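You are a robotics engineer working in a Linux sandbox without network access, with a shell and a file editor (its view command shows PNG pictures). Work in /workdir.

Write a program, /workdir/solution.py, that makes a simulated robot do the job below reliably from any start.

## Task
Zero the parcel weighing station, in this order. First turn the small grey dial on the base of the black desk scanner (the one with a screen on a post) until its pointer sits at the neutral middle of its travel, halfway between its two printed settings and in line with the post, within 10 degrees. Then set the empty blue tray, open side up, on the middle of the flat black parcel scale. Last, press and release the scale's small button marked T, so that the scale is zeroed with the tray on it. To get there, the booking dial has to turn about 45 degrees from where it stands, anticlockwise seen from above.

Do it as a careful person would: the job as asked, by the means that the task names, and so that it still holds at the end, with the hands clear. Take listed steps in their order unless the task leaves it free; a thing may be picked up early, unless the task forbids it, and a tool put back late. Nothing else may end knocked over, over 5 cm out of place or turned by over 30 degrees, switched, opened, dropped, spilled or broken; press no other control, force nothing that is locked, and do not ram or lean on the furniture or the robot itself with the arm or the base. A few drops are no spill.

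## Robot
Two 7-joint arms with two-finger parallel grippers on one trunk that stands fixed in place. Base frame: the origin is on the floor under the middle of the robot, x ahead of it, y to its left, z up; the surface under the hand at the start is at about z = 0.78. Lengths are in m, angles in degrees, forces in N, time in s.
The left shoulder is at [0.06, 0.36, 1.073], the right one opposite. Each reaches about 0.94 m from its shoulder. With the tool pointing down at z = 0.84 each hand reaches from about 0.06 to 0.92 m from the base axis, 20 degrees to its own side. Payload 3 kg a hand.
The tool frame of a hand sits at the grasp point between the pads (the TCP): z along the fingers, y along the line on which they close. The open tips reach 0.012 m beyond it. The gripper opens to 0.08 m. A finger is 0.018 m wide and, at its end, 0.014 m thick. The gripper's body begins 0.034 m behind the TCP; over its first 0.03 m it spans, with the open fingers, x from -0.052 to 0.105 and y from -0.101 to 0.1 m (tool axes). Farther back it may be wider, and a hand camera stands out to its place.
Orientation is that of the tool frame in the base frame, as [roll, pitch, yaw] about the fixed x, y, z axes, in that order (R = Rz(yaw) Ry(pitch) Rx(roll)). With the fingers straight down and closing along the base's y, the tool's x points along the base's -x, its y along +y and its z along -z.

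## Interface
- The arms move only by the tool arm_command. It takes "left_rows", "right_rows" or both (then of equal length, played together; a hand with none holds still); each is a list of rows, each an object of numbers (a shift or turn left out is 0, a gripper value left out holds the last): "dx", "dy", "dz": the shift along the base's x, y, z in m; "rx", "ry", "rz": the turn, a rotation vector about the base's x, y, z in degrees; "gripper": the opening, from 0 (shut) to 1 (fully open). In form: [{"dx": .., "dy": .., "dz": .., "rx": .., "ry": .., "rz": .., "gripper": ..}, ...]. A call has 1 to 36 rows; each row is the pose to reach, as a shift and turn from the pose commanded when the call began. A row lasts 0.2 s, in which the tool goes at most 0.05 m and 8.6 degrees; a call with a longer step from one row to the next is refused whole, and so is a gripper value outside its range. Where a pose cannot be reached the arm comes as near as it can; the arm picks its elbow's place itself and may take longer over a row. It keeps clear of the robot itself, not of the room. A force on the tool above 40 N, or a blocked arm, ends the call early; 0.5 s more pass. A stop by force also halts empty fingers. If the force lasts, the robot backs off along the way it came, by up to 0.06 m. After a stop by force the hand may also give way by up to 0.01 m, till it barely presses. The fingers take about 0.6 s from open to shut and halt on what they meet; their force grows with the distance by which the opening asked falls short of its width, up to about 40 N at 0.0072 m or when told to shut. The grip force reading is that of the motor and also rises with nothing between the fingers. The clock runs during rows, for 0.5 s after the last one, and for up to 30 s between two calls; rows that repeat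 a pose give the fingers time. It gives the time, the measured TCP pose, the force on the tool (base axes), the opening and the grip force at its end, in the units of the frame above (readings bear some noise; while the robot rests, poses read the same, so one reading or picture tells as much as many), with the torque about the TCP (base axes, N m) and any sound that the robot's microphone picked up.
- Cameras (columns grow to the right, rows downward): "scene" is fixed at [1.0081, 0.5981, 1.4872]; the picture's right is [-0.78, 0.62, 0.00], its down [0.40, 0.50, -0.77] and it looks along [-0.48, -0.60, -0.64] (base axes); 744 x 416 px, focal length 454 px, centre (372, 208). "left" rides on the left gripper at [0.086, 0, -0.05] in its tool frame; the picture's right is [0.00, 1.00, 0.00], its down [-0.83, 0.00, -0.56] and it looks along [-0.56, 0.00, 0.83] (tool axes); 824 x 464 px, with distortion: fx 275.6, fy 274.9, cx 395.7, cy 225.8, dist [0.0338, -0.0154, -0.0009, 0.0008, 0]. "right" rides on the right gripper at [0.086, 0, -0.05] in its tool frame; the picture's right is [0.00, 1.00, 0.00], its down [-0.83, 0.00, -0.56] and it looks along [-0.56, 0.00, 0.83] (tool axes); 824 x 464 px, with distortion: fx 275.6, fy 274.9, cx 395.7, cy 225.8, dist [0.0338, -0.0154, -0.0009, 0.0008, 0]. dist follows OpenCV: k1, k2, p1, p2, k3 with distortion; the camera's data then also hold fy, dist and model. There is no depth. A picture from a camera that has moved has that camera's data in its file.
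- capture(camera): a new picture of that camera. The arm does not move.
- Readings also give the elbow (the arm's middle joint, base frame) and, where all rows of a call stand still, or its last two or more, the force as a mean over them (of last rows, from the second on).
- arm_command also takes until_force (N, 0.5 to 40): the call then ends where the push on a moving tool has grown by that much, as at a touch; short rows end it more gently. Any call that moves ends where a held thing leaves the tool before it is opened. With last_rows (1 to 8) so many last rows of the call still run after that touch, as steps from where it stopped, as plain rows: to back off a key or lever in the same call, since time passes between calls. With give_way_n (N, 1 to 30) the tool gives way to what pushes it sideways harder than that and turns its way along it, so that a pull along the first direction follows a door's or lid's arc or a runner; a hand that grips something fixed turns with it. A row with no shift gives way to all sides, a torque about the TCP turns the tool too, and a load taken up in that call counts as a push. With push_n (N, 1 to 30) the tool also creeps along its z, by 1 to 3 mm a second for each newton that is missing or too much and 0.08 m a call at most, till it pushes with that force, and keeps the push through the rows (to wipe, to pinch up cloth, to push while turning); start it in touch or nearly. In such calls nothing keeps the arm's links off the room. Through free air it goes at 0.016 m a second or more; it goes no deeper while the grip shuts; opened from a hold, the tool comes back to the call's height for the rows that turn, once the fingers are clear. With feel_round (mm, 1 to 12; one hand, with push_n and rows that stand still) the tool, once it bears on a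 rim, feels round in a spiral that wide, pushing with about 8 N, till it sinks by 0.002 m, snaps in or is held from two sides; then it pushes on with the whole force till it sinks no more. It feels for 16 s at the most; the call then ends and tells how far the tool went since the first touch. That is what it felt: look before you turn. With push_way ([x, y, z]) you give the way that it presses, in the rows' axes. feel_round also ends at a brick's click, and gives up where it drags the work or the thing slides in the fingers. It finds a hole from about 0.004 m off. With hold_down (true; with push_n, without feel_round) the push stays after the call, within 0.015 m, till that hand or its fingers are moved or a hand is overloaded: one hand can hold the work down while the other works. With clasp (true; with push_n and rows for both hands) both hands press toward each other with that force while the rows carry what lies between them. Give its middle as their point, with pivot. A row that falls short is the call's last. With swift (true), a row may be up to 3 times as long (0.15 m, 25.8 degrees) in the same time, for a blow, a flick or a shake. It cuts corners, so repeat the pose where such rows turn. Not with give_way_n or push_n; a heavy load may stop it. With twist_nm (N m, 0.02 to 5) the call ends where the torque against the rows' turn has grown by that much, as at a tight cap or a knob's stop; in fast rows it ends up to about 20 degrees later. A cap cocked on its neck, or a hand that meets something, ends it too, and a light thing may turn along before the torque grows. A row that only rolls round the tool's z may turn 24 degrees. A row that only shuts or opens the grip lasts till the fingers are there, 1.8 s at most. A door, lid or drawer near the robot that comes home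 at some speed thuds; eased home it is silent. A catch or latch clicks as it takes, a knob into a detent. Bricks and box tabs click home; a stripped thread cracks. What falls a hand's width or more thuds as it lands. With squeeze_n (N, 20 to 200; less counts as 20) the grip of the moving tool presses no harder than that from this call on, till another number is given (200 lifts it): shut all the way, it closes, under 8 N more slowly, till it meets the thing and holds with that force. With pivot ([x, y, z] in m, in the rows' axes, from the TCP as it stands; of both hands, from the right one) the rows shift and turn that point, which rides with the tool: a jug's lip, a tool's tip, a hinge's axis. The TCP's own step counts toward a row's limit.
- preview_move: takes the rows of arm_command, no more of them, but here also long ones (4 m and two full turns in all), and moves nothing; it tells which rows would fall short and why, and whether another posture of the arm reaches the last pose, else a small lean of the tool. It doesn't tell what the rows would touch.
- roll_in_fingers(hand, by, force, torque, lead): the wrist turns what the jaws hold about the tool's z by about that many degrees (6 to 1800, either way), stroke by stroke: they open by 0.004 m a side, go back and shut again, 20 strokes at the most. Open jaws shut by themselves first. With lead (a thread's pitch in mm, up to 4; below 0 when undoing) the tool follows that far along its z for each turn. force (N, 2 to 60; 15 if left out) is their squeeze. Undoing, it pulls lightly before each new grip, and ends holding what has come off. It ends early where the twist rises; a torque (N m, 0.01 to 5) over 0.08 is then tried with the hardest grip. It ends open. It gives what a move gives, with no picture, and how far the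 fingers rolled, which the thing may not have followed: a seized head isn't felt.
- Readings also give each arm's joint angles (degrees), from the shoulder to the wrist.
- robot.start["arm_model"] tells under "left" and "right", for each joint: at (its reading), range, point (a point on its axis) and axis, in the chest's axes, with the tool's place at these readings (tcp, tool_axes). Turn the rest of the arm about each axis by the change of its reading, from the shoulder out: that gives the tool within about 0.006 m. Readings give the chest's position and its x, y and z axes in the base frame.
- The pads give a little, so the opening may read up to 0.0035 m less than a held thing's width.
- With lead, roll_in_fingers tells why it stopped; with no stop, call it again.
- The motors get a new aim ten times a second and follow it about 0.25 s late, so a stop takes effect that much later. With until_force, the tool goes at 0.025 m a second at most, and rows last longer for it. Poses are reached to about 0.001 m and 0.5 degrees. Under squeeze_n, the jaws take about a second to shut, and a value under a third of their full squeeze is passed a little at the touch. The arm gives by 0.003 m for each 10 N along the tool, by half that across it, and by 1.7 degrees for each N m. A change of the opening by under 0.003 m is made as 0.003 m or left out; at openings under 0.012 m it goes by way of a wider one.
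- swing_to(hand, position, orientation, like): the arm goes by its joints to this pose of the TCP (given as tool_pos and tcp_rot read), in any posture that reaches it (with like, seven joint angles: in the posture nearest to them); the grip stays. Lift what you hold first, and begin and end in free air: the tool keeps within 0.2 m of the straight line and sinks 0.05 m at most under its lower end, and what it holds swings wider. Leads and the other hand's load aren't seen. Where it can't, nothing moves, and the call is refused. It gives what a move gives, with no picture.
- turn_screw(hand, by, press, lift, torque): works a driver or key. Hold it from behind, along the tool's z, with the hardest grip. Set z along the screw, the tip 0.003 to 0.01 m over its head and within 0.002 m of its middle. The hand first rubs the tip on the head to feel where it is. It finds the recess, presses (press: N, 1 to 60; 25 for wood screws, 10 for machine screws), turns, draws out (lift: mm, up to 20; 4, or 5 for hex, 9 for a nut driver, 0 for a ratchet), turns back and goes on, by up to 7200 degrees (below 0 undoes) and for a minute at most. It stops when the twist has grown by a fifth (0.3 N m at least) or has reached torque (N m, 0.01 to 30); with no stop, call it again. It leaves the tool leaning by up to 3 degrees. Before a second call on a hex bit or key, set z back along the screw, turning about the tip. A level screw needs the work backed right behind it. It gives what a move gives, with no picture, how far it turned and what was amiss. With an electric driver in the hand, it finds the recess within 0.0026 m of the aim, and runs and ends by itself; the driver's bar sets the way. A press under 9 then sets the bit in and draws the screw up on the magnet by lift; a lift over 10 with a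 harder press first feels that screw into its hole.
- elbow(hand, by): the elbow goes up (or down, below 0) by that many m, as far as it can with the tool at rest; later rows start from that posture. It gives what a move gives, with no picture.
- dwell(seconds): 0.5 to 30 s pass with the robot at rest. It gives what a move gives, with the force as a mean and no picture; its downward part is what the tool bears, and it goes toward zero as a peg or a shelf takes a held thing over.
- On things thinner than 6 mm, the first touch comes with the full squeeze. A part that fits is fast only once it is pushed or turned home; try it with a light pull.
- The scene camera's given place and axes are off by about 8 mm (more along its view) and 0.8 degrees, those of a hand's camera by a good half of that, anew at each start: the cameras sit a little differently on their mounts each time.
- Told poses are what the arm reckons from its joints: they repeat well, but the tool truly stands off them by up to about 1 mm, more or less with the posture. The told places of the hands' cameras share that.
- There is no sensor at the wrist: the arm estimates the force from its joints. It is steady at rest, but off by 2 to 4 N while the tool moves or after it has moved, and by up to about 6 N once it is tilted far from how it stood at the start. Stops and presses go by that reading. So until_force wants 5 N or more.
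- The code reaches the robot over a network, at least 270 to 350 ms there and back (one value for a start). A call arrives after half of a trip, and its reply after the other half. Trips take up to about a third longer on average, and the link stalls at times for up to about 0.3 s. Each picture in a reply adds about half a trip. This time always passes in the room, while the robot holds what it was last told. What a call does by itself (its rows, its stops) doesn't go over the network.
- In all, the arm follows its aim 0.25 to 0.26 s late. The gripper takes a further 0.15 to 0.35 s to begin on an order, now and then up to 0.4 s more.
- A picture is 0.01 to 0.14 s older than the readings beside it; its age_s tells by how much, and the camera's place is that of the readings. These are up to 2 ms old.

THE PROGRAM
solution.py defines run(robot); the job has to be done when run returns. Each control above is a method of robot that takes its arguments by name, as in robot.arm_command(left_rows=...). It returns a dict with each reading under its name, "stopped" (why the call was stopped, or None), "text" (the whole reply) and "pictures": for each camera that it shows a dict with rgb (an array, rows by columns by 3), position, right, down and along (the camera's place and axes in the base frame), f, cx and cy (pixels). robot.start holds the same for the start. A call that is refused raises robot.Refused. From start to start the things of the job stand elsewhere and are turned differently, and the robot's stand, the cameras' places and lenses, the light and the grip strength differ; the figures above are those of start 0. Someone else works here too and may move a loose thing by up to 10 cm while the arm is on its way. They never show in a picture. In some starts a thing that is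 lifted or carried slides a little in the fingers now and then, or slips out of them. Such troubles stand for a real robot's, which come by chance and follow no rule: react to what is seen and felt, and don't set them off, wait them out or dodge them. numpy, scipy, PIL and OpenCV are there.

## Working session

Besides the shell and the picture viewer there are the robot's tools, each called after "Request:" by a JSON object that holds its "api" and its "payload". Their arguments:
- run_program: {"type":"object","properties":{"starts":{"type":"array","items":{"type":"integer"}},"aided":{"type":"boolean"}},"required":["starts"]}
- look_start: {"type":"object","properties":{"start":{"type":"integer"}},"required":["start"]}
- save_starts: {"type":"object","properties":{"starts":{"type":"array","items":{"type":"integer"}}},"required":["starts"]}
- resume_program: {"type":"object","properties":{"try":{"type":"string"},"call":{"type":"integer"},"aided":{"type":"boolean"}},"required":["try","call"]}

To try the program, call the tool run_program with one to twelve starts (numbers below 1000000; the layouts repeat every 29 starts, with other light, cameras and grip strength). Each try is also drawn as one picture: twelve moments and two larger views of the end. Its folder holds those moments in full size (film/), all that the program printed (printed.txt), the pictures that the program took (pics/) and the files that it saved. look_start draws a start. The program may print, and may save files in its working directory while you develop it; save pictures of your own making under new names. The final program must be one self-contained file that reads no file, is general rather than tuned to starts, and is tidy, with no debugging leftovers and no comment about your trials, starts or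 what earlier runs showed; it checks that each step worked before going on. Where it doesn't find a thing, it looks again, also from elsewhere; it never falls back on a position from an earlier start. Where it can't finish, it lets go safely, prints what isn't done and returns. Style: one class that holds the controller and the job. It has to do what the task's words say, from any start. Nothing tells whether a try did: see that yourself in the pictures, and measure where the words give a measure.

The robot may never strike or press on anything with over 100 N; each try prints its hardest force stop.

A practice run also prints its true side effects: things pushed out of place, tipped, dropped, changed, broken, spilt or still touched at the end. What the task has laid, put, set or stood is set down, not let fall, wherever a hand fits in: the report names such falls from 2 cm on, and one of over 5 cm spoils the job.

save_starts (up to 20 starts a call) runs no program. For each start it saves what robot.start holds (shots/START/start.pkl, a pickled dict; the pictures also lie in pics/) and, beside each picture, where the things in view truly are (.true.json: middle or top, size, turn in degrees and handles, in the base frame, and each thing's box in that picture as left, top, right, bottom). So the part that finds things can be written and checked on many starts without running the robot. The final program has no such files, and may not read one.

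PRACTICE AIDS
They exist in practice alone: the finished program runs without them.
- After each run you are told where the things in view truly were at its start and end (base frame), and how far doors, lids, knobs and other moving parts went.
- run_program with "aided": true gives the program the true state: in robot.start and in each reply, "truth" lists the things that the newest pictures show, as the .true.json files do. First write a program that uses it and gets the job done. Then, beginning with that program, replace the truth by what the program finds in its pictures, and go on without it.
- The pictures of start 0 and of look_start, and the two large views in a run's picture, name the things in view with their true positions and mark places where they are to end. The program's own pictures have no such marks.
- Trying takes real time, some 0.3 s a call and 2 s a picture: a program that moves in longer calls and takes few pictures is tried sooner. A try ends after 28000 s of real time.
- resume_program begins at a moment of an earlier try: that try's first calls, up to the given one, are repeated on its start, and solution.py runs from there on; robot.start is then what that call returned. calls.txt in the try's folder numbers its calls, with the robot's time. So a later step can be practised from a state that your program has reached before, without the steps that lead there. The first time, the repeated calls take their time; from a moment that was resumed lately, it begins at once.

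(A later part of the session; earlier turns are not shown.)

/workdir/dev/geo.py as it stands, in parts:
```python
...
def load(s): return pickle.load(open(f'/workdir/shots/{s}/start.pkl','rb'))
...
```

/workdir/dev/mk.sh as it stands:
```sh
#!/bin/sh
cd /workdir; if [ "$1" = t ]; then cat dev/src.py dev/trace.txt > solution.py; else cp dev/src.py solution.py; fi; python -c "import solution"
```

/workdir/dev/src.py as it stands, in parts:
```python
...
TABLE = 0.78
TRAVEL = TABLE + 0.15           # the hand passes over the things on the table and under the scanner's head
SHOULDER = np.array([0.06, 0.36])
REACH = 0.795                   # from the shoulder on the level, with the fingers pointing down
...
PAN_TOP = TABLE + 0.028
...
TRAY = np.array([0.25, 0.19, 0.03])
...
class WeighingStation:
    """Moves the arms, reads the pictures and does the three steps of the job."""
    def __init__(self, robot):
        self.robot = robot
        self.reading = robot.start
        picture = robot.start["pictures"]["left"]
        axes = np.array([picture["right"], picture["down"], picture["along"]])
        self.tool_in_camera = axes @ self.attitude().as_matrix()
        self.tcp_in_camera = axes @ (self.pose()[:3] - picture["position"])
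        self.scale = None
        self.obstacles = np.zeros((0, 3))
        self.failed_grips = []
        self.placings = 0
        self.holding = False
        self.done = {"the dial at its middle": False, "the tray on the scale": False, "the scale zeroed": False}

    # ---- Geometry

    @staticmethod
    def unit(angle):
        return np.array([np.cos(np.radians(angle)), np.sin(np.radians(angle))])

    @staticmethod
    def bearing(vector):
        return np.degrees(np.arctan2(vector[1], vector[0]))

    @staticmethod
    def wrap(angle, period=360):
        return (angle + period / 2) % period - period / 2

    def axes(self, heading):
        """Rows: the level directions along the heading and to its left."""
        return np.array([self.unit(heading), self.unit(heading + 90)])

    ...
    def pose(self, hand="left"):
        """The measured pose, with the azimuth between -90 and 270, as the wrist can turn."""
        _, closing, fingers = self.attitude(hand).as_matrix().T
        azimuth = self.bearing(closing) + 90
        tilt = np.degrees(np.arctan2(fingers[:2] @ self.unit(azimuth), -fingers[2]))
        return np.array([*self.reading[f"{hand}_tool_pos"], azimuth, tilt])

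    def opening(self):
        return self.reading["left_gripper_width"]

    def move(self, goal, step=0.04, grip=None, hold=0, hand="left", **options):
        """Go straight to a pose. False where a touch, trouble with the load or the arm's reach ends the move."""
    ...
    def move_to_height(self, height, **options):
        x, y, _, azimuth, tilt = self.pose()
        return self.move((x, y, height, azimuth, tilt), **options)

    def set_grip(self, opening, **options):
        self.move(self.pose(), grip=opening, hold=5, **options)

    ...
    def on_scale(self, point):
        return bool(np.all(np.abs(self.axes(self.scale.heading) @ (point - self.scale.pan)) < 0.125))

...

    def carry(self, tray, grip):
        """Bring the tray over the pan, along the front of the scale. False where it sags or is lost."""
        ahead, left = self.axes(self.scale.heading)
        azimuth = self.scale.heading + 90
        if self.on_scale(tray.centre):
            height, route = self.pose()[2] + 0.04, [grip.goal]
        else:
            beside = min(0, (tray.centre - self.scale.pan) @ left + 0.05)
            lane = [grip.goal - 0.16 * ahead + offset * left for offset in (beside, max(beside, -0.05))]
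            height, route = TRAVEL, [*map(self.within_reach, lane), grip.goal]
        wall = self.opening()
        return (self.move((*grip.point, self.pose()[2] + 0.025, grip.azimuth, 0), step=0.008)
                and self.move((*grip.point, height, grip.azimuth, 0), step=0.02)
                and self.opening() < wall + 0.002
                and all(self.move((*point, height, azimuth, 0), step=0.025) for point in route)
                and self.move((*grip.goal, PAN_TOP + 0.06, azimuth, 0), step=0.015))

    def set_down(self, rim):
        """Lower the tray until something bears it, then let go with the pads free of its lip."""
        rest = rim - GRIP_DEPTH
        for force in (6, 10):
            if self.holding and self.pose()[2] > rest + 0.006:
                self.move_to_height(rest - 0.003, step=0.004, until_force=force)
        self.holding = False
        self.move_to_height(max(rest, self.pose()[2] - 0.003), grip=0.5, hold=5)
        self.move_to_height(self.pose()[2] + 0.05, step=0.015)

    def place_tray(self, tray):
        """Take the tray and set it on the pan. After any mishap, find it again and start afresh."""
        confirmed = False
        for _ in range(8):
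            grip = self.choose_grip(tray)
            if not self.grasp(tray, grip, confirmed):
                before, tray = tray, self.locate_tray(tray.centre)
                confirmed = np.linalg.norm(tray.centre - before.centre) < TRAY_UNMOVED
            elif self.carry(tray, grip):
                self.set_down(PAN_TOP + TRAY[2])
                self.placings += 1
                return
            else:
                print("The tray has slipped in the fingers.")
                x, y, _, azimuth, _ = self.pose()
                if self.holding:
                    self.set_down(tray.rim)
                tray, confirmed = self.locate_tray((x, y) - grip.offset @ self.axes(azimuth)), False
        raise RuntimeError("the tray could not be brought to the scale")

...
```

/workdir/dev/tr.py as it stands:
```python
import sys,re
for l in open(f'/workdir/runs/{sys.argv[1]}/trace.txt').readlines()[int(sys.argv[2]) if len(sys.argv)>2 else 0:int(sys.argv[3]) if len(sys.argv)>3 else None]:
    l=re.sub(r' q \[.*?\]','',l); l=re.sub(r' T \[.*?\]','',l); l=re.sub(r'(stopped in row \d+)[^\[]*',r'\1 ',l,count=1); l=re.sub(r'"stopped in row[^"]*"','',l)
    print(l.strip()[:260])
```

```bash
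cd /workdir && sh dev/mk.sh && python dev/tr.py 022_start480021
```

```text
1 71.2 [0.2776, -0.2025, 0.8172] [-179.9, -0.2, 69.5] F [0.3, 1.0, -0.8] w 0.048 None [] [([0.357, -0.234, 0.795], 69.0, 0, [0.78, 0.81])]
2 73.2 [0.2777, -0.2024, 0.8171] [180.0, -0.2, 69.5] F [0.3, 1.1, -0.6] w 0.0099 None [] [([0.361, -0.236, 0.795], 69.0, 0, [0.78, 0.81])]
3 75.1 [0.2778, -0.202, 0.8498] [179.9, 0.1, 69.5] F [0.6, -1.0, -1.4] w 0.0099 None [] [([0.361, -0.235, 0.823], 70.0, 3, [0.803, 0.844])]
4 76.9 [0.2787, -0.202, 0.9307] [180.0, 0.1, 69.5] F [0.1, 0.3, -0.9] w 0.0099 None [] [([0.361, -0.235, 0.903], 70.0, 4, [0.882, 0.925])]
5 79.6 [0.495, -0.1821, 0.9305] [179.7, -0.2, 90.0] F [-0.4, 1.4, 1.6] w 0.0083 None [] [([0.551, -0.184, 0.85], 90.0, 43, [0.775, 0.926])]
6 capture [([0.551, -0.184, 0.85], 90.0, 43, [0.775, 0.926])]
7 84.3 [0.4943, -0.1825, 0.8619] [179.8, -0.1, 89.8] F [-0.5, 0.1, 1.6] w 0.0099 None [] [([0.577, -0.185, 0.818], 90.0, 16, [0.778, 0.858])]
8 88.0 [0.4957, -0.1827, 0.8155] [-179.9, -0.1, 90.3] F [0.3, 0.5, 0.7] w 0.0102 stopped in row 14 [] [([0.586, -0.184, 0.795], 90.0, 0, [0.78, 0.81])]
9 89.3 [0.4961, -0.1828, 0.8155] [-179.7, 0.0, 90.4] F [0.2, 0.9, 1.1] w 0.0102 stopped in row 3 [] [([0.586, -0.184, 0.795], 90.0, 0, [0.78, 0.81])]
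10 91.4 [0.4955, -0.182, 0.8125] [-179.8, 0.1, 90.4] F [0.4, 0.9, 0.6] w 0.0403 None [] [([0.585, -0.184, 0.795], 90.0, 0, [0.78, 0.81])]
11 93.0 [0.4952, -0.182, 0.8628] [-179.8, 0.1, 90.4] F [0.4, 0.4, 0.2] w 0.0403 None [] [([0.585, -0.184, 0.795], 90.0, 0, [0.78, 0.81])]
12 capture [([0.585, -0.184, 0.795], 90.0, 0, [0.78, 0.81])]
```

```bash
cd /workdir && cat >> dev/trace.txt <<'EOF'
EOF
sed -i 's/tr = \[(t\["centre"\], t\["yaw"\], t\["tilt"\], t\["foot_top_z"\]) for t in tr\]/tr = [(t["centre"], t["yaw"], t["tilt"], t["foot_top_z"]) for t in tr] + [(t["centre"][:2], t["yaw"]) for t in L.get("truth", []) if t["name"] == "delivery card"]/' dev/trace.txt && cat > dev/hang.txt <<'EOF'


def run(robot):
    T = _Trace(robot)
    s = WeighingStation(T)
    p = s.pose()
    s.move((p[0], p[1], 0.81 + 0.0075, p[3], 0), step=0.005)
    s.set_grip(0)
    s.holding = True
    s.move((p[0], p[1], 0.85, p[3], 0), step=0.008)
    s.move((p[0], p[1], TRAVEL, p[3], 0), step=0.02)
    goal = np.array((0.4944, -0.182, TRAVEL, 90, 0))
    for q in np.linspace(s.pose(), goal, 6)[1:]:
        s.move(q, step=0.025)
        if s.opening() < 0.009:
            break
    for z in (0.96, 0.99, 1.02):
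        s.move_to_height(z, step=0.015)
    T.capture(camera="scene")
    n = s.unit(p[3] - 90)
    s.move((*(p[:2] + 0.11 * n), 1.02, p[3], 0), step=0.02)
    s.move((*(p[:2] + 0.11 * n), 0.97, p[3], 0), step=0.015)
    s.move((*(p[:2] + 0.05 * n), 0.92, p[3], 0), step=0.015)
    s.move((*p[:2], 0.86, p[3], 0), step=0.015)
    s.set_down(TABLE + TRAY[2])
    T.capture(camera="scene")
EOF
cat dev/src.py dev/trace.txt dev/hang.txt > solution.py
```

```text
(no output)
```

Request:
{"api": "resume_program", "payload": {"try": "017_start480021", "call": 40, "aided": true}}

```text
start 480021: the program ran to its end; ended at 94 s after 16 calls; force stops 0; side effects: none; picture: runs/023_start480021/film.png
truly, at the start (base frame, m): booking dial middle [0.965, 0.18, 0.819], turned to 45.0 degrees (shut -45.0, open 45.0); weighing tray middle [0.357, -0.234, 0.795], turned 69.0 degrees; parcel scale pan top [0.738, 0.18, 0.808], turned -90.0 degrees; parcel scale tare button middle [0.605, 0.099, 0.809], slid to -0.0 (shut 0.0, open 0.002); mailing bag middle [0.615, 0.441, 0.793], turned -164.0 degrees; delivery card middle [0.58, -0.06, 0.78], turned -90.0 degrees; ink pad middle [0.693, -0.16, 0.787], turned -90.0 degrees; stained parcel middle [0.39, 0.0, 0.832], turned -90.0 degrees; rubber stamp middle [0.72, -0.03, 0.819], turned -90.0 degrees; ink pad lid middle [0.766, -0.16, 0.784], turned to 178.0 degrees (shut 0.0, open 178.0); parcel scale middle [0.72, 0.18, 0.794], turned -90.0 degrees
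truly, at the end (base frame, m): booking dial middle [0.965, 0.18, 0.819], turned to 1.2 degrees (shut -45.0, open 45.0); weighing tray middle [0.359, -0.212, 0.795], turned 74.0 degrees; parcel scale pan top [0.738, 0.18, 0.808], turned -90.0 degrees; parcel scale tare button middle [0.605, 0.099, 0.809], slid to -0.0 (shut 0.0, open 0.002); stained parcel middle [0.39, 0.0, 0.832], turned -90.0 degrees; delivery card middle [0.58, -0.06, 0.78], turned -90.0 degrees; ink pad middle [0.693, -0.16, 0.787], turned -90.0 degrees
truly, parts that move: booking dial turns from -45 (shut) to 45 (open) degrees: 45 at the start, 1.2 to 45 on the way, 1.2 at the end; parcel scale tare button slides from 0 (shut) to 2 (open) mm: -0 at the start, -0 to -0 on the way, -0 at the end; ink pad lid turns from 0 (shut) to 178 (open) degrees: 178 at the start, 178 to 178 on the way, 178 at the end
```

```bash
cd /workdir && sh dev/mk.sh && python dev/tr.py 023_start480021
```

```text
1 71.2 [0.2777, -0.2023, 0.8173] [-179.9, -0.2, 69.5] F [0.3, 1.0, -0.8] w 0.048 None [] [([0.357, -0.234, 0.795], 69.0, 0, [0.78, 0.81]), ([0.58, -0.06], -90.0)]
2 73.2 [0.2778, -0.2022, 0.8172] [-180.0, -0.2, 69.5] F [0.3, 1.1, -0.6] w 0.0099 None [] [([0.361, -0.236, 0.795], 69.0, 0, [0.78, 0.81]), ([0.58, -0.06], -90.0)]
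3 75.1 [0.2782, -0.2017, 0.8497] [179.8, 0.1, 69.5] F [0.6, -1.0, -1.6] w 0.0099 None [] [([0.361, -0.235, 0.823], 70.0, 3, [0.803, 0.844]), ([0.58, -0.06], -90.0)]
4 76.9 [0.2784, -0.2023, 0.9318] [179.5, 0.1, 69.5] F [0.1, 0.3, 1.5] w 0.0086 None [] [([0.33, -0.224, 0.851], 69.0, 43, [0.774, 0.927]), ([0.58, -0.06], -90.0)]
5 78.2 [0.3212, -0.1983, 0.9305] [-179.8, 0.0, 73.6] F [-0.6, 0.6, 0.7] w 0.0086 None [] [([0.375, -0.216, 0.85], 73.0, 43, [0.775, 0.926]), ([0.58, -0.06], -90.0)]
6 79.4 [0.3213, -0.1986, 0.9594] [-179.7, 0.0, 73.6] F [0.4, 0.5, -0.7] w 0.0 stopped in row 2 ['stopped in row 2 (left hand): the held thing left the tool; the commanded pose is now the measured one'] [([0.359, -0.212, 0.796], 74.0, 0, [0.78, 0.811]), ([0.58,
7 80.9 [0.3213, -0.1978, 0.9891] [-179.7, 0.0, 73.6] F [-0.2, 1.1, -0.2] w 0.0 None [] [([0.359, -0.212, 0.795], 74.0, 0, [0.78, 0.81]), ([0.58, -0.06], -90.0)]
8 82.3 [0.3212, -0.1985, 1.0207] [179.7, -0.1, 73.6] F [-1.1, 0.5, 0.2] w 0.0 None [] [([0.359, -0.212, 0.795], 74.0, 0, [0.78, 0.81]), ([0.58, -0.06], -90.0)]
9 capture [([0.359, -0.212, 0.795], 74.0, 0, [0.78, 0.81]), ([0.58, -0.06], -90.0)]
10 84.4 [0.3813, -0.2401, 1.0203] [-179.9, 0.4, 69.8] F [0.1, 0.7, 0.2] w 0.0 None [] [([0.359, -0.212, 0.795], 74.0, 0, [0.78, 0.81]), ([0.58, -0.06], -90.0)]
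11 86.0 [0.3811, -0.2406, 0.969] [179.9, -0.1, 69.5] F [0.1, 0.7, 0.8] w 0.0 None [] [([0.359, -0.212, 0.795], 74.0, 0, [0.78, 0.81]), ([0.58, -0.06], -90.0)]
12 88.0 [0.325, -0.2202, 0.921] [179.8, -0.1, 69.5] F [0.5, 0.5, 0.0] w 0.0 None [] [([0.359, -0.212, 0.795], 74.0, 0, [0.78, 0.81]), ([0.58, -0.06], -90.0)]
13 90.1 [0.2779, -0.2017, 0.8604] [179.9, -0.1, 69.6] F [-0.7, 0.8, 0.0] w 0.0 None [] [([0.359, -0.212, 0.795], 74.0, 0, [0.78, 0.81]), ([0.58, -0.06], -90.0)]
14 92.1 [0.2783, -0.2015, 0.8572] [-179.6, 0.1, 69.6] F [-1.0, 0.5, 0.3] w 0.04 None [] [([0.359, -0.212, 0.795], 74.0, 0, [0.78, 0.81]), ([0.58, -0.06], -90.0)]
15 93.8 [0.2783, -0.2011, 0.9065] [179.9, 0.0, 69.5] F [0.9, -0.3, -0.8] w 0.04 None [] [([0.359, -0.212, 0.795], 74.0, 0, [0.78, 0.81]), ([0.58, -0.06], -90.0)]
16 capture [([0.359, -0.212, 0.795], 74.0, 0, [0.78, 0.81]), ([0.58, -0.06], -90.0)]
```

```bash
cd /workdir && python - <<'EOF'
import json,glob,numpy as np
rel=[];size=None
for s in range(29):
    T={}
    for f in glob.glob(f'/workdir/shots/{s}/**/*.true.json',recursive=True):
        d=json.load(open(f)); d=d if isinstance(d,list) else d.get('things',d)
        for t in d: T[t['name']]=t
    if 'stained parcel' in T: size=T['stained parcel']['size']
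    if 'weighing tray' in T and 'parcel scale' in T:
        rel.append((s,*np.round(np.subtract(T['weighing tray']['centre'],T['parcel scale']['centre'])[:2]-[0.018,0],3),T['weighing tray']['yaw']))
print('parcel',size); r=np.array(rel); print(len(r),'tray - pan x',r[:,1].min(),r[:,1].max(),'y',np.sort(r[:,2]))
EOF
python - <<'EOF'
import json,numpy as np,cv2
f='/workdir/runs/016_start480021/pics/046_left'
c=json.load(open(f+'.json')); im=cv2.imread(f+'.png')
A=np.array([c['right'],c['down'],c['along']]); o=np.array(c['position'])
xs,ys=np.meshgrid(np.arange(0.15,0.85,0.001),np.arange(0.12,-0.45,-0.001))
P=(np.dstack([xs,ys,np.full(xs.shape,0.78)])-o)@A.T
x,y=P[...,0]/P[...,2],P[...,1]/P[...,2]; r2=x*x+y*y;k=c['dist'];rad=1+k[0]*r2+k[1]*r2*r2
m=cv2.remap(im,(c['cx']+c['f']*x*rad).astype('f'),(c['cy']+c['fy']*y*rad).astype('f'),1)
for gx in np.arange(0.2,0.85,0.1): u=int((gx-0.15)*1000); cv2.line(m,(u,0),(u,570),(0,255,255),1); cv2.putText(m,f'{gx:.1f}',(u+2,12),0,0.45,(0,255,255))
for gy in np.arange(0.1,-0.45,-0.1): v=int((0.12-gy)*1000); cv2.line(m,(0,v),(700,v),(0,255,255),1); cv2.putText(m,f'{gy:.1f}',(2,v+14),0,0.45,(0,255,255))
cv2.imwrite('/workdir/v/a.png',m)
EOF
```

```text
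parcel [0.09, 0.14, 0.105]
24 tray - pan x -0.409 -0.271 y [-0.46  -0.453 -0.447 -0.444 -0.428 -0.416 -0.414 -0.414 -0.414 -0.412
 -0.41  -0.41  -0.408 -0.405 -0.404 -0.403 -0.402 -0.402 -0.396 -0.396
 -0.394 -0.379 -0.374 -0.363]
```

View /workdir/v/a.png

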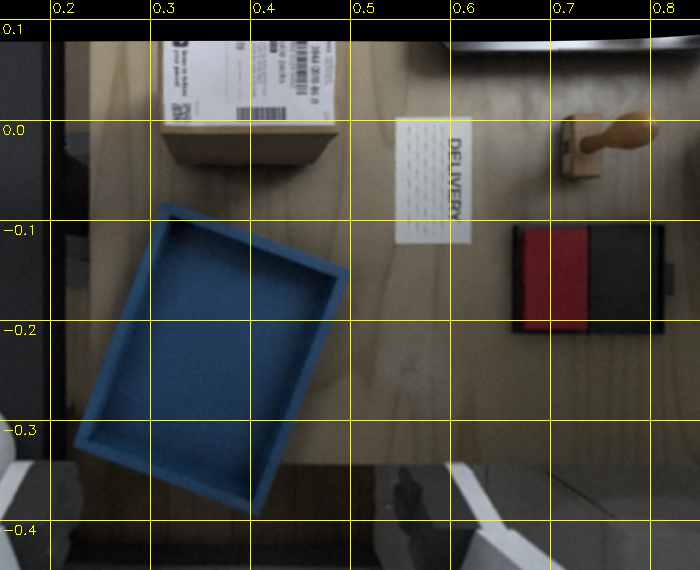

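```bash
cd /workdir && python - <<'EOF'
p='dev/src.py'; s=open(p).read()
def rep(a,b):
    global s
    assert s.count(a)==1,a
    s=s.replace(a,b)
rep('''    @staticmethod
    def within_reach(point, reach=REACH):
        return SHOULDER + (point - SHOULDER) * min(1, reach / np.linalg.norm(point - SHOULDER))
''','''    @staticmethod
    def towards(start, goal, distance):
        return start + (goal - start) * distance / max(distance, np.linalg.norm(goal - start))

    def within_reach(self, point, reach=REACH):
        return self.towards(SHOULDER, point, reach)
''')
a=s.index('    def carry(self, tray, grip):'); b=s.index('    def set_down(self, rim):')
s=s[:a]+'''    def ease(self, goal, wall, step):
        """Move the tray a short way at a time. False as soon as it slides, for its lip then spreads the pads."""
        stretches = 1 + int(np.linalg.norm((goal - self.pose())[:3]) / 0.05)
        return all(self.move(pose, step=step) and self.opening() < wall + 0.002
                   for pose in np.linspace(self.pose(), goal, stretches + 1)[1:])

    def carry(self, tray, grip):
        """Bring the tray over the pan, along the front of the scale. False where it is lost or sags over the table."""
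        ahead, left = self.axes(self.scale.heading)
        azimuth, wall = self.scale.heading + 90, self.opening()
        height = self.pose()[2] + 0.04 if self.on_scale(tray.centre) else TRAVEL
        if not (self.ease((*grip.point, self.pose()[2] + 0.025, grip.azimuth, 0), wall, 0.008)
                and self.ease((*grip.point, height, grip.azimuth, 0), wall, 0.02)):
            return False
        route = [(*grip.goal, height, azimuth, 0)]
        if not self.on_scale(tray.centre):
            beside = min(0, (tray.centre - self.scale.pan) @ left + 0.02)
            lane = [grip.goal - 0.16 * ahead + max(beside, offset) * left for offset in (beside, -0.21, -0.05)]
            entry, corner, front = ((*self.within_reach(point), height, azimuth, 0) for point in lane)
            if not self.ease(entry, wall, 0.025):
                return False
            if not self.ease(corner, wall, 0.025):
                if self.holding:
                    self.move(entry, step=0.025)
                return False
            route.insert(0, front)
        return (all(self.move(pose, step=0.025) for pose in route)
                and self.move((*grip.goal, PAN_TOP + 0.06, azimuth, 0), step=0.015))

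    def lay_back(self, tray, grip):
        """Lower a sagging tray while backing off, so that its low edge does not plough over the table."""
        x, y, z, azimuth, _ = self.pose()
        place = self.towards(np.array([x, y]), grip.point, 0.055)
        self.move((*place, min(z, tray.rim + 0.05), azimuth, 0), step=0.005, until_force=6)
        self.set_down(tray.rim)

'''+s[b:]
rep('''                x, y, _, azimuth, _ = self.pose()
                if self.holding:
                    self.set_down(tray.rim)
''','''                if self.holding:
                    self.lay_back(tray, grip)
                x, y, _, azimuth, _ = self.pose()
''')
open(p,'w').write(s)
EOF
awk 'length>120' dev/src.py
cat > dev/hang.txt <<'EOF'


_grasp, _ease, _move = WeighingStation.grasp, WeighingStation.ease, WeighingStation.move
def _shallow(self, tray, grip, confirmed):
    global GRIP_DEPTH
    first = not getattr(self, "shallow_done", False)
    if first:
        GRIP_DEPTH = -0.0045
        self.when = WHEN[int(round(self.robot.start["right_tool_pos"][0] * 1e4)) % len(WHEN)]
    ok = _grasp(self, tray, grip, confirmed)
    GRIP_DEPTH = 0.0125
    if ok and first:
        self.shallow_done, self.armed, self.way = True, True, 0.0
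    return ok
def _moving(self, goal, **kw):
    if getattr(self, "armed", False) and self.holding:
        start = self.pose()
        length = np.linalg.norm((goal - start)[:3])
        if self.way + length > self.when:
            self.armed = False
            _move(self, start + (goal - start) * (self.when - self.way) / length, **kw)
            print("HANG at", self.when, self.pose().round(3))
            for _ in range(12):
                if not 0.009 < self.opening():
                    break
                rows = [dict(dz=0.05), dict(dz=0.05), dict(dz=0.0), dict(dz=0.0)]
                self.reading = self.robot.arm_command(left_rows=[dict(dz=-0.02), dict(dz=0.0), dict(dz=-0.02), dict(dz=0.0)])
            print("opening", self.opening())
            self.holding = self.opening() > 0.001
            if not self.holding:
                return False
        self.way += length
    return _move(self, goal, **kw)
def _easing(self, goal, wall, step):
    if wall > 0.009:
        stretches = 1 + int(np.linalg.norm((goal - self.pose())[:3]) / 0.05)
        return all(self.move(pose, step=step) and self.opening() > 0.009 for pose in np.linspace(self.pose(), goal, stretches + 1)[1:])
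    return _ease(self, goal, wall, step)
WeighingStation.grasp, WeighingStation.ease, WeighingStation.move = _shallow, _easing, _moving
WHEN = [0.16, 0.24, 0.29, 0.36, 0.43, 0.52, 0.66]
EOF
cat dev/src.py dev/trace.txt dev/hang.txt > solution.py; python -c "import solution"
python - <<'EOF'
import pickle
W=[0.16, 0.24, 0.29, 0.36, 0.43, 0.52, 0.66]
for s in range(29):
    d=pickle.load(open(f'/workdir/shots/{s}/start.pkl','rb')); print(s,W[int(round(d["right_tool_pos"][0]*1e4))%7],end=' | ')
EOF
```

```text
0 0.43 | 1 0.43 | 2 0.66 | 3 0.16 | 4 0.43 | 5 0.52 | 6 0.24 | 7 0.16 | 8 0.52 | 9 0.43 | 10 0.43 | 11 0.36 | 12 0.16 | 13 0.29 | 14 0.29 | 15 0.52 | 16 0.29 | 17 0.24 | 18 0.43 | 19 0.43 | 20 0.24 | 21 0.52 | 22 0.52 | 23 0.43 | 24 0.16 | 25 0.36 | 26 0.66 | 27 0.36 | 28 0.16 | 
```

Request:
{"api": "run_program", "payload": {"starts": [13,4], "aided": true}}

```text
start 13: the program ran to its end; ended at 143 s after 85 calls; force stops 0; side effects: none; picture: runs/024_start13/film.png
truly, at the start (base frame, m): booking dial middle [0.965, 0.18, 0.819], turned to 45.0 degrees (shut -45.0, open 45.0); weighing tray middle [0.357, -0.234, 0.795], turned 69.0 degrees; parcel scale pan top [0.738, 0.18, 0.808], turned -90.0 degrees; parcel scale tare button middle [0.605, 0.099, 0.809], slid to -0.0 (shut 0.0, open 0.002); parcel scale middle [0.72, 0.18, 0.794], turned -90.0 degrees; mailing bag middle [0.615, 0.441, 0.793], turned -164.0 degrees; ink pad middle [0.693, -0.16, 0.787], turned -90.0 degrees; desk scanner middle [0.889, 0.18, 1.032], turned -90.0 degrees; ink pad lid middle [0.766, -0.16, 0.784], turned to 178.0 degrees (shut 0.0, open 178.0); scanner trigger middle [0.959, -0.25, 0.885], slid to -0.0 (shut 0.0, open 0.004);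 print key middle [0.898, -0.1, 0.858], slid to -0.0 (shut 0.0, open 0.003); rubber stamp middle [0.72, -0.03, 0.819], turned -90.0 degrees; mailing bag middle [0.879, 0.432, 0.796], turned -104.0 degrees; delivery card middle [0.58, -0.06, 0.78], turned -90.0 degrees; hand scanner middle [0.961, -0.25, 0.866], turned -90.0 degrees; printer lid latch middle [0.933, -0.105, 0.864], slid to -0.0 (shut 0.0, open 0.006)
truly, at the end (base frame, m): booking dial middle [0.965, 0.18, 0.819], turned to 1.4 degrees (shut -45.0, open 45.0); weighing tray middle [0.741, 0.18, 0.823], turned 91.0 degrees; parcel scale pan top [0.738, 0.18, 0.808], turned -90.0 degrees; parcel scale tare button middle [0.605, 0.099, 0.809], slid to -0.0 (shut 0.0, open 0.002); parcel scale middle [0.72, 0.18, 0.794], turned -90.0 degrees; rubber stamp middle [0.72, -0.03, 0.819], turned -90.0 degrees; delivery card middle [0.58, -0.06, 0.78], turned -90.0 degrees; stained parcel middle [0.39, 0.0, 0.832], turned -90.0 degrees; mailing bag middle [0.615, 0.441, 0.793], turned -164.0 degrees; printer power switch middle [0.897, -0.02, 0.859], turned to -12.0 degrees (shut -12.0, open 12.0); desk scanner middle [0.889, 0.18, 1.032], turned -90.0 degrees; ink pad middle [0.693, -0.16, 0.787], turned -90.0 degrees; clear key middle [0.975, 0.085, 0.813], slid to -0.0 (shut 0.0, open 0.003); print key middle [0.898, -0.1, 0.858], slid to -0.0 (shut 0.0, open 0.003); scanner power switch middle [0.975, 0.275, 0.814], turned to -12.0 degrees (shut -12.0, open 12.0); ink pad lid middle [0.766, -0.16, 0.784], turned to 178.0 degrees (shut 0.0, open 178.0)
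truly, parts that move: booking dial turns from -45 (shut) to 45 (open) degrees: 45 at the start, 1.4 to 45 on the way, 1.4 at the end; parcel scale tare button slides from 0 (shut) to 2 (open) mm: -0 at the start, -0 to 1.6 on the way, -0 at the end; ink pad lid turns from 0 (shut) to 178 (open) degrees: 178 at the start, 178 to 178 on the way, 178 at the end; scanner trigger slides from 0 (shut) to 4 (open) mm: -0 at the start, -0 to -0 on the way, -0 at the end; print key slides from 0 (shut) to 3 (open) mm: -0 at the start, -0 to -0 on the way, -0 at the end; printer lid latch slides from 0 (shut) to 6 (open) mm: -0 at the start, -0 to -0 on the way, -0 at the end; printer power switch turns from -12 (shut) to 12 (open) degrees: -12 at the start, -12 to -12 on the way, -12 at the end; scanner power switch turns from -12 (shut) to 12 (open) degrees: -12 at the start, -12 to -12 on the way, -12 at the end
The dial's pointer is -2.1 degrees from its middle.
Tray at [ 0.358 -0.234] 70, grip 70 [0.035 0.086] 0.00 obst 3777
HANG at 0.29 [ 0.464 -0.177  0.93  87.4   -0.1  ]
opening 0.0099
The tray is 1 mm from the middle of the scale, and the display reads 0 g.

start 4: the program ran to its end; ended at 146 s after 84 calls; force stops 0; side effects: none; picture: runs/024_start4/film.png
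truly, at the start (base frame, m): booking dial middle [0.915, 0.23, 0.819], turned to 45.0 degrees (shut -45.0, open 45.0); weighing tray middle [0.287, -0.166, 0.795], turned -53.0 degrees; parcel scale pan top [0.688, 0.23, 0.808], turned -90.0 degrees; parcel scale tare button middle [0.555, 0.149, 0.809], slid to -0.0 (shut 0.0, open 0.002); stained parcel middle [0.34, 0.05, 0.832], turned -90.0 degrees; delivery card middle [0.53, -0.01, 0.78], turned -90.0 degrees; ink pad middle [0.644, -0.11, 0.787], turned -90.0 degrees; rubber stamp middle [0.67, 0.02, 0.819], turned -90.0 degrees; parcel scale middle [0.67, 0.23, 0.794], turned -90.0 degrees; mailing bag middle [0.565, 0.491, 0.793], turned -164.0 degrees; ink pad lid middle [0.716, -0.11, 0.784], turned to 178.0 degrees (shut 0.0, open 178.0)
truly, at the end (base frame, m): booking dial middle [0.915, 0.23, 0.819], turned to 1.7 degrees (shut -45.0, open 45.0); weighing tray middle [0.693, 0.229, 0.823], turned -90.0 degrees; parcel scale pan top [0.688, 0.23, 0.808], turned -90.0 degrees; parcel scale tare button middle [0.555, 0.149, 0.809], slid to -0.0 (shut 0.0, open 0.002); parcel scale middle [0.67, 0.23, 0.794], turned -90.0 degrees; rubber stamp middle [0.67, 0.02, 0.819], turned -90.0 degrees; delivery card middle [0.53, -0.01, 0.78], turned -90.0 degrees; stained parcel middle [0.34, 0.05, 0.832], turned -90.0 degrees; mailing bag middle [0.565, 0.491, 0.793], turned -164.0 degrees; printer power switch middle [0.847, 0.03, 0.859], turned to -12.0 degrees (shut -12.0, open 12.0); desk scanner middle [0.839, 0.23, 1.032], turned -90.0 degrees; ink pad middle [0.644, -0.11, 0.787], turned -90.0 degrees; clear key middle [0.925, 0.135, 0.813], slid to -0.0 (shut 0.0, open 0.003); print key middle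 [0.848, -0.05, 0.858], slid to -0.0 (shut 0.0, open 0.003); ink pad lid middle [0.716, -0.11, 0.784], turned to 178.0 degrees (shut 0.0, open 178.0); label printer middle [0.896, -0.01, 0.82], turned -90.0 degrees
truly, parts that move: booking dial turns from -45 (shut) to 45 (open) degrees: 45 at the start, 1.7 to 45 on the way, 1.7 at the end; parcel scale tare button slides from 0 (shut) to 2 (open) mm: -0 at the start, -0 to 1.6 on the way, -0 at the end; ink pad lid turns from 0 (shut) to 178 (open) degrees: 178 at the start, 178 to 178 on the way, 178 at the end; printer power switch turns from -12 (shut) to 12 (open) degrees: -12 at the start, -12 to -12 on the way, -12 at the end; print key slides from 0 (shut) to 3 (open) mm: -0 at the start, -0 to -0 on the way, -0 at the end; clear key slides from 0 (shut) to 3 (open) mm: -0 at the start, -0 to -0 on the way, -0 at the end; printer lid latch slides from 0 (shut) to 6 (open) mm: -0 at the start, -0 to -0 on the way, -0 at the end; printer lid turns from 0 (shut) to 105 (open) degrees: 0 at the start, 0 to 0 on the way, 0 at the end
The dial's pointer is -2.1 degrees from its middle.
Tray at [ 0.287 -0.165] 127, grip 127 [-0.07   0.086] 0.67 obst 3628
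HANG at 0.43 [ 0.445 -0.094  0.93  89.9    0.1  ]
opening 0.0096
The tray is 3 mm from the middle of the scale, and the display reads 0 g.
```

```bash
cd /workdir && cp dev/src_v2.py solution.py && for s in 13 4; do python dev/tr.py 024_start$s 41 72 | sed -E 's/ \[-?1[78][0-9.]+, [-0-9.]+, ([-0-9.]+)\] F \[[^]]*\]/ \1/; s/None \[\] //' | cut -c1-170; echo; done
```

```text
42 74.6 [0.2895, -0.1712, 0.8144] 69.3 w 0.0101 [([0.361, -0.236, 0.795], 69.0, 0, [0.78, 0.81]), ([0.58, -0.06], -90.0)]
43 76.3 [0.2901, -0.1708, 0.8389] 69.8 w 0.0101 [([0.362, -0.235, 0.819], 70.0, 0, [0.803, 0.835]), ([0.58, -0.06], -90.0)]
44 77.7 [0.2895, -0.1701, 0.8847] 69.8 w 0.0101 [([0.361, -0.234, 0.865], 70.0, 0, [0.849, 0.881]), ([0.58, -0.06], -90.0)]
45 79.1 [0.2897, -0.1715, 0.9301] 69.9 w 0.0101 [([0.362, -0.236, 0.91], 70.0, 1, [0.892, 0.928]), ([0.58, -0.06], -90.0)]
46 80.4 [0.3307, -0.1735, 0.9297] 73.9 w 0.0101 [([0.407, -0.233, 0.91], 74.0, 1, [0.893, 0.927]), ([0.58, -0.06], -90.0)]
47 81.6 [0.3717, -0.1729, 0.9307] 77.9 w 0.0101 [([0.452, -0.227, 0.91], 78.0, 1, [0.893, 0.928]), ([0.58, -0.06], -90.0)]
48 83.0 [0.4137, -0.1756, 0.93] 82.4 w 0.0101 [([0.498, -0.222, 0.91], 82.0, 1, [0.894, 0.926]), ([0.58, -0.06], -90.0)]
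49 84.3 [0.4536, -0.1757, 0.9296] 86.5 w 0.0101 [([0.541, -0.217, 0.909], 86.0, 1, [0.892, 0.926]), ([0.58, -0.06], -90.0)]
50 85.4 [0.464, -0.177, 0.9305] 87.4 w 0.0101 [([0.552, -0.217, 0.911], 87.0, 1, [0.894, 0.927]), ([0.58, -0.06], -90.0)]
51 87.0 [0.464, -0.1767, 0.93] 87.5 w 0.0099 [([0.551, -0.216, 0.905], 87.0, 3, [0.882, 0.927]), ([0.58, -0.06], -90.0)]
52 88.7 [0.4639, -0.1769, 0.9298] 87.4 w 0.0099 [([0.55, -0.215, 0.899], 87.0, 7, [0.868, 0.93]), ([0.58, -0.06], -90.0)]
53 90.3 [0.4637, -0.1765, 0.9297] 87.5 w 0.0099 [([0.55, -0.215, 0.899], 87.0, 7, [0.867, 0.93]), ([0.58, -0.06], -90.0)]
54 92.0 [0.4636, -0.1767, 0.9296] 87.5 w 0.0099 [([0.549, -0.215, 0.898], 87.0, 7, [0.867, 0.93]), ([0.58, -0.06], -90.0)]
55 93.7 [0.4638, -0.1769, 0.9288] 87.4 w 0.0099 [([0.55, -0.215, 0.898], 87.0, 7, [0.866, 0.929]), ([0.58, -0.06], -90.0)]
56 95.3 [0.464, -0.1768, 0.9304] 87.5 w 0.0099 [([0.55, -0.215, 0.899], 87.0, 7, [0.868, 0.931]), ([0.58, -0.06], -90.0)]
57 97.0 [0.4642, -0.1771, 0.9295] 87.4 w 0.0099 [([0.55, -0.215, 0.898], 87.0, 7, [0.866, 0.93]), ([0.58, -0.06], -90.0)]
58 98.6 [0.4639, -0.1767, 0.9296] 87.4 w 0.0099 [([0.549, -0.215, 0.898], 87.0, 7, [0.867, 0.93]), ([0.58, -0.06], -90.0)]
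59 100.2 [0.4638, -0.1769, 0.9298] 87.5 w 0.0099 [([0.549, -0.215, 0.899], 87.0, 7, [0.867, 0.93]), ([0.58, -0.06], -90.0)]
60 101.9 [0.4643, -0.177, 0.9292] 87.5 w 0.0099 [([0.55, -0.215, 0.898], 87.0, 7, [0.866, 0.93]), ([0.58, -0.06], -90.0)]
61 103.5 [0.4642, -0.1768, 0.9299] 87.5 w 0.0099 [([0.55, -0.215, 0.898], 87.0, 7, [0.866, 0.93]), ([0.58, -0.06], -90.0)]
62 105.1 [0.4641, -0.1767, 0.9297] 87.5 w 0.0099 [([0.55, -0.215, 0.898], 87.0, 7, [0.866, 0.93]), ([0.58, -0.06], -90.0)]
63 106.4 [0.4945, -0.178, 0.9307] 90.4 w 0.0099 [([0.582, -0.212, 0.899], 90.0, 8, [0.866, 0.931]), ([0.58, -0.06], -90.0)]
64 107.6 [0.494, -0.1328, 0.93] 90.2 w 0.0099 [([0.581, -0.166, 0.898], 90.0, 7, [0.866, 0.93]), ([0.58, -0.06], -90.0)]
65 108.8 [0.494, -0.0867, 0.9303] 90.7 w 0.0099 [([0.582, -0.12, 0.898], 91.0, 8, [0.865, 0.931]), ([0.58, -0.06], -90.0)]
66 110.1 [0.4944, -0.042, 0.9302] 90.6 w 0.0099 [([0.582, -0.075, 0.899], 91.0, 7, [0.867, 0.93]), ([0.58, -0.06], -90.0)]
67 111.5 [0.4929, 0.0035, 0.9302] 90.5 w 0.0099 [([0.581, -0.03, 0.898], 91.0, 8, [0.866, 0.931]), ([0.58, -0.06], -90.0)]
68 113.8 [0.4913, 0.1634, 0.9301] 90.5 w 0.0099 [([0.579, 0.13, 0.898], 91.0, 8, [0.865, 0.931]), ([0.58, -0.06], -90.0)]
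69 116.0 [0.6522, 0.2152, 0.9299] 90.5 w 0.0099 [([0.74, 0.182, 0.898], 91.0, 8, [0.865, 0.931]), ([0.58, -0.06], -90.0)]
70 118.0 [0.6508, 0.2142, 0.8687] 90.6 w 0.0099 [([0.739, 0.181, 0.838], 91.0, 7, [0.807, 0.869]), ([0.58, -0.06], -90.0)]
71 120.6 [0.6517, 0.2141, 0.8426] 90.6 w 0.0101 stopped in row 9 [] [([0.742, 0.18, 0.823], 91.0, 0, [0.808, 0.838]), ([0.58, -0.06], -90.0)]
72 122.0 [0.6513, 0.2144, 0.8426] 90.7 w 0.0101 stopped in row 3 [] [([0.742, 0.18, 0.823], 91.0, 0, [0.808, 0.838]), ([0.58, -0.06], -90.0)]

42 76.6 [0.2606, -0.2722, 0.8146] 127.0 w 0.01 [([0.29, -0.163, 0.795], -53.0, 0, [0.78, 0.81]), ([0.53, -0.01], -90.0)]
43 78.2 [0.2602, -0.2735, 0.8385] 126.9 w 0.0096 [([0.29, -0.165, 0.815], -53.0, 2, [0.795, 0.834]), ([0.53, -0.01], -90.0)]
44 79.8 [0.2606, -0.273, 0.8844] 126.9 w 0.0096 [([0.29, -0.164, 0.86], -53.0, 2, [0.841, 0.88]), ([0.53, -0.01], -90.0)]
45 81.2 [0.2601, -0.2727, 0.9303] 126.9 w 0.0096 [([0.29, -0.164, 0.906], -53.0, 2, [0.886, 0.926]), ([0.53, -0.01], -90.0)]
46 82.5 [0.3061, -0.2576, 0.9306] 118.1 w 0.0096 [([0.352, -0.154, 0.906], -62.0, 3, [0.886, 0.926]), ([0.53, -0.01], -90.0)]
47 84.0 [0.3537, -0.2437, 0.93] 108.7 w 0.0096 [([0.416, -0.15, 0.906], -71.0, 3, [0.885, 0.926]), ([0.53, -0.01], -90.0)]
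48 85.3 [0.3986, -0.2286, 0.93] 99.4 w 0.0096 [([0.475, -0.146, 0.906], -81.0, 3, [0.885, 0.926]), ([0.53, -0.01], -90.0)]
49 86.7 [0.4453, -0.2138, 0.93] 90.5 w 0.0096 [([0.534, -0.144, 0.905], -90.0, 3, [0.884, 0.926]), ([0.53, -0.01], -90.0)]
50 87.9 [0.4455, -0.1729, 0.9303] 90.5 w 0.0096 [([0.534, -0.103, 0.905], -90.0, 3, [0.885, 0.926]), ([0.53, -0.01], -90.0)]
51 89.3 [0.4439, -0.1322, 0.9298] 90.5 w 0.0096 [([0.532, -0.062, 0.905], -90.0, 3, [0.884, 0.925]), ([0.53, -0.01], -90.0)]
52 90.5 [0.4447, -0.0944, 0.9295] 89.9 w 0.0096 [([0.534, -0.025, 0.905], -90.0, 3, [0.884, 0.925]), ([0.53, -0.01], -90.0)]
53 92.2 [0.4454, -0.0935, 0.9302] 89.9 w 0.0096 [([0.534, -0.025, 0.905], -90.0, 3, [0.884, 0.925]), ([0.53, -0.01], -90.0)]
54 93.9 [0.4449, -0.0939, 0.9299] 89.9 w 0.0096 [([0.534, -0.025, 0.904], -90.0, 3, [0.883, 0.925]), ([0.53, -0.01], -90.0)]
55 95.6 [0.445, -0.0937, 0.9297] 89.9 w 0.0096 [([0.534, -0.025, 0.903], -90.0, 4, [0.882, 0.925]), ([0.53, -0.01], -90.0)]
56 97.3 [0.4449, -0.0938, 0.93] 89.9 w 0.0096 [([0.534, -0.025, 0.904], -90.0, 4, [0.882, 0.925]), ([0.53, -0.01], -90.0)]
57 99.2 [0.4449, -0.0943, 0.9302] 89.9 w 0.0096 [([0.534, -0.025, 0.904], -90.0, 4, [0.882, 0.926]), ([0.53, -0.01], -90.0)]
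58 100.9 [0.4441, -0.094, 0.9298] 89.9 w 0.0096 [([0.533, -0.025, 0.903], -90.0, 4, [0.882, 0.925]), ([0.53, -0.01], -90.0)]
59 102.5 [0.4452, -0.0936, 0.9291] 89.9 w 0.0096 [([0.534, -0.025, 0.903], -90.0, 4, [0.881, 0.924]), ([0.53, -0.01], -90.0)]
60 104.2 [0.4452, -0.0936, 0.9292] 89.9 w 0.0096 [([0.534, -0.025, 0.903], -90.0, 4, [0.881, 0.925]), ([0.53, -0.01], -90.0)]
61 105.9 [0.4452, -0.0932, 0.9294] 89.9 w 0.0096 [([0.534, -0.024, 0.903], -90.0, 4, [0.881, 0.925]), ([0.53, -0.01], -90.0)]
62 107.6 [0.4451, -0.0937, 0.9301] 90.0 w 0.0096 [([0.534, -0.025, 0.903], -90.0, 4, [0.881, 0.925]), ([0.53, -0.01], -90.0)]
63 109.3 [0.4447, -0.0933, 0.9299] 89.9 w 0.0096 [([0.534, -0.024, 0.903], -90.0, 4, [0.881, 0.925]), ([0.53, -0.01], -90.0)]
64 111.1 [0.4449, -0.0936, 0.9289] 90.0 w 0.0096 [([0.534, -0.025, 0.902], -90.0, 4, [0.88, 0.925]), ([0.53, -0.01], -90.0)]
65 112.2 [0.4446, -0.0914, 0.9312] 90.5 w 0.0096 [([0.533, -0.022, 0.904], -90.0, 4, [0.881, 0.927]), ([0.53, -0.01], -90.0)]
66 113.4 [0.4441, -0.051, 0.9297] 90.4 w 0.0096 [([0.532, 0.019, 0.902], -90.0, 4, [0.88, 0.925]), ([0.53, -0.01], -90.0)]
67 115.7 [0.443, 0.11, 0.9306] 90.5 w 0.0096 [([0.531, 0.18, 0.903], -90.0, 4, [0.881, 0.926]), ([0.53, -0.01], -90.0)]
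68 118.0 [0.6034, 0.1601, 0.9297] 90.3 w 0.0096 [([0.692, 0.229, 0.903], -90.0, 4, [0.88, 0.925]), ([0.53, -0.01], -90.0)]
69 119.9 [0.6024, 0.1597, 0.8675] 90.2 w 0.0096 [([0.691, 0.229, 0.84], -90.0, 4, [0.818, 0.863]), ([0.53, -0.01], -90.0)]
70 122.5 [0.6027, 0.1602, 0.8435] 90.2 w 0.0096 stopped in row 9 [] [([0.692, 0.23, 0.823], -90.0, 0, [0.808, 0.838]), ([0.53, -0.01], -90.0)]
71 124.0 [0.6036, 0.1599, 0.8434] 90.3 w 0.0096 stopped in row 3 [] [([0.693, 0.229, 0.823], -90.0, 0, [0.808, 0.838]), ([0.53, -0.01], -90.0)]
72 126.1 [0.6022, 0.1604, 0.8406] 90.3 w 0.04 [([0.693, 0.229, 0.823], -90.0, 0, [0.808, 0.838]), ([0.53, -0.01], -90.0)]
```

```bash
cd /workdir && sed -i 's/GRIP_DEPTH = -0.0045/GRIP_DEPTH = -0.0062/; s/left_rows=\[dict(dz=-0.02), dict(dz=0.0), dict(dz=-0.02), dict(dz=0.0)\])/left_rows=[dict(dz=0.04), dict(dz=0.0), dict(dz=0.04), dict(dz=0.0)], swift=True)/; s/range(12)/range(6)/' dev/hang.txt && cat dev/src.py dev/trace.txt dev/hang.txt > solution.py && python -c "import solution" && cat > dev/tr.sh <<'EOF'
#!/bin/sh
python /workdir/dev/tr.py "$@" | sed -E 's/ \[-?1[78][0-9.]+, [-0-9.]+, ([-0-9.]+)\] F \[[^]]*\]/ \1/; s/None \[\] //; s/[][(),]//g; s/0\.([0-9])/.\1/g' | cut -c1-130
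EOF
```

```text
(no output)
```

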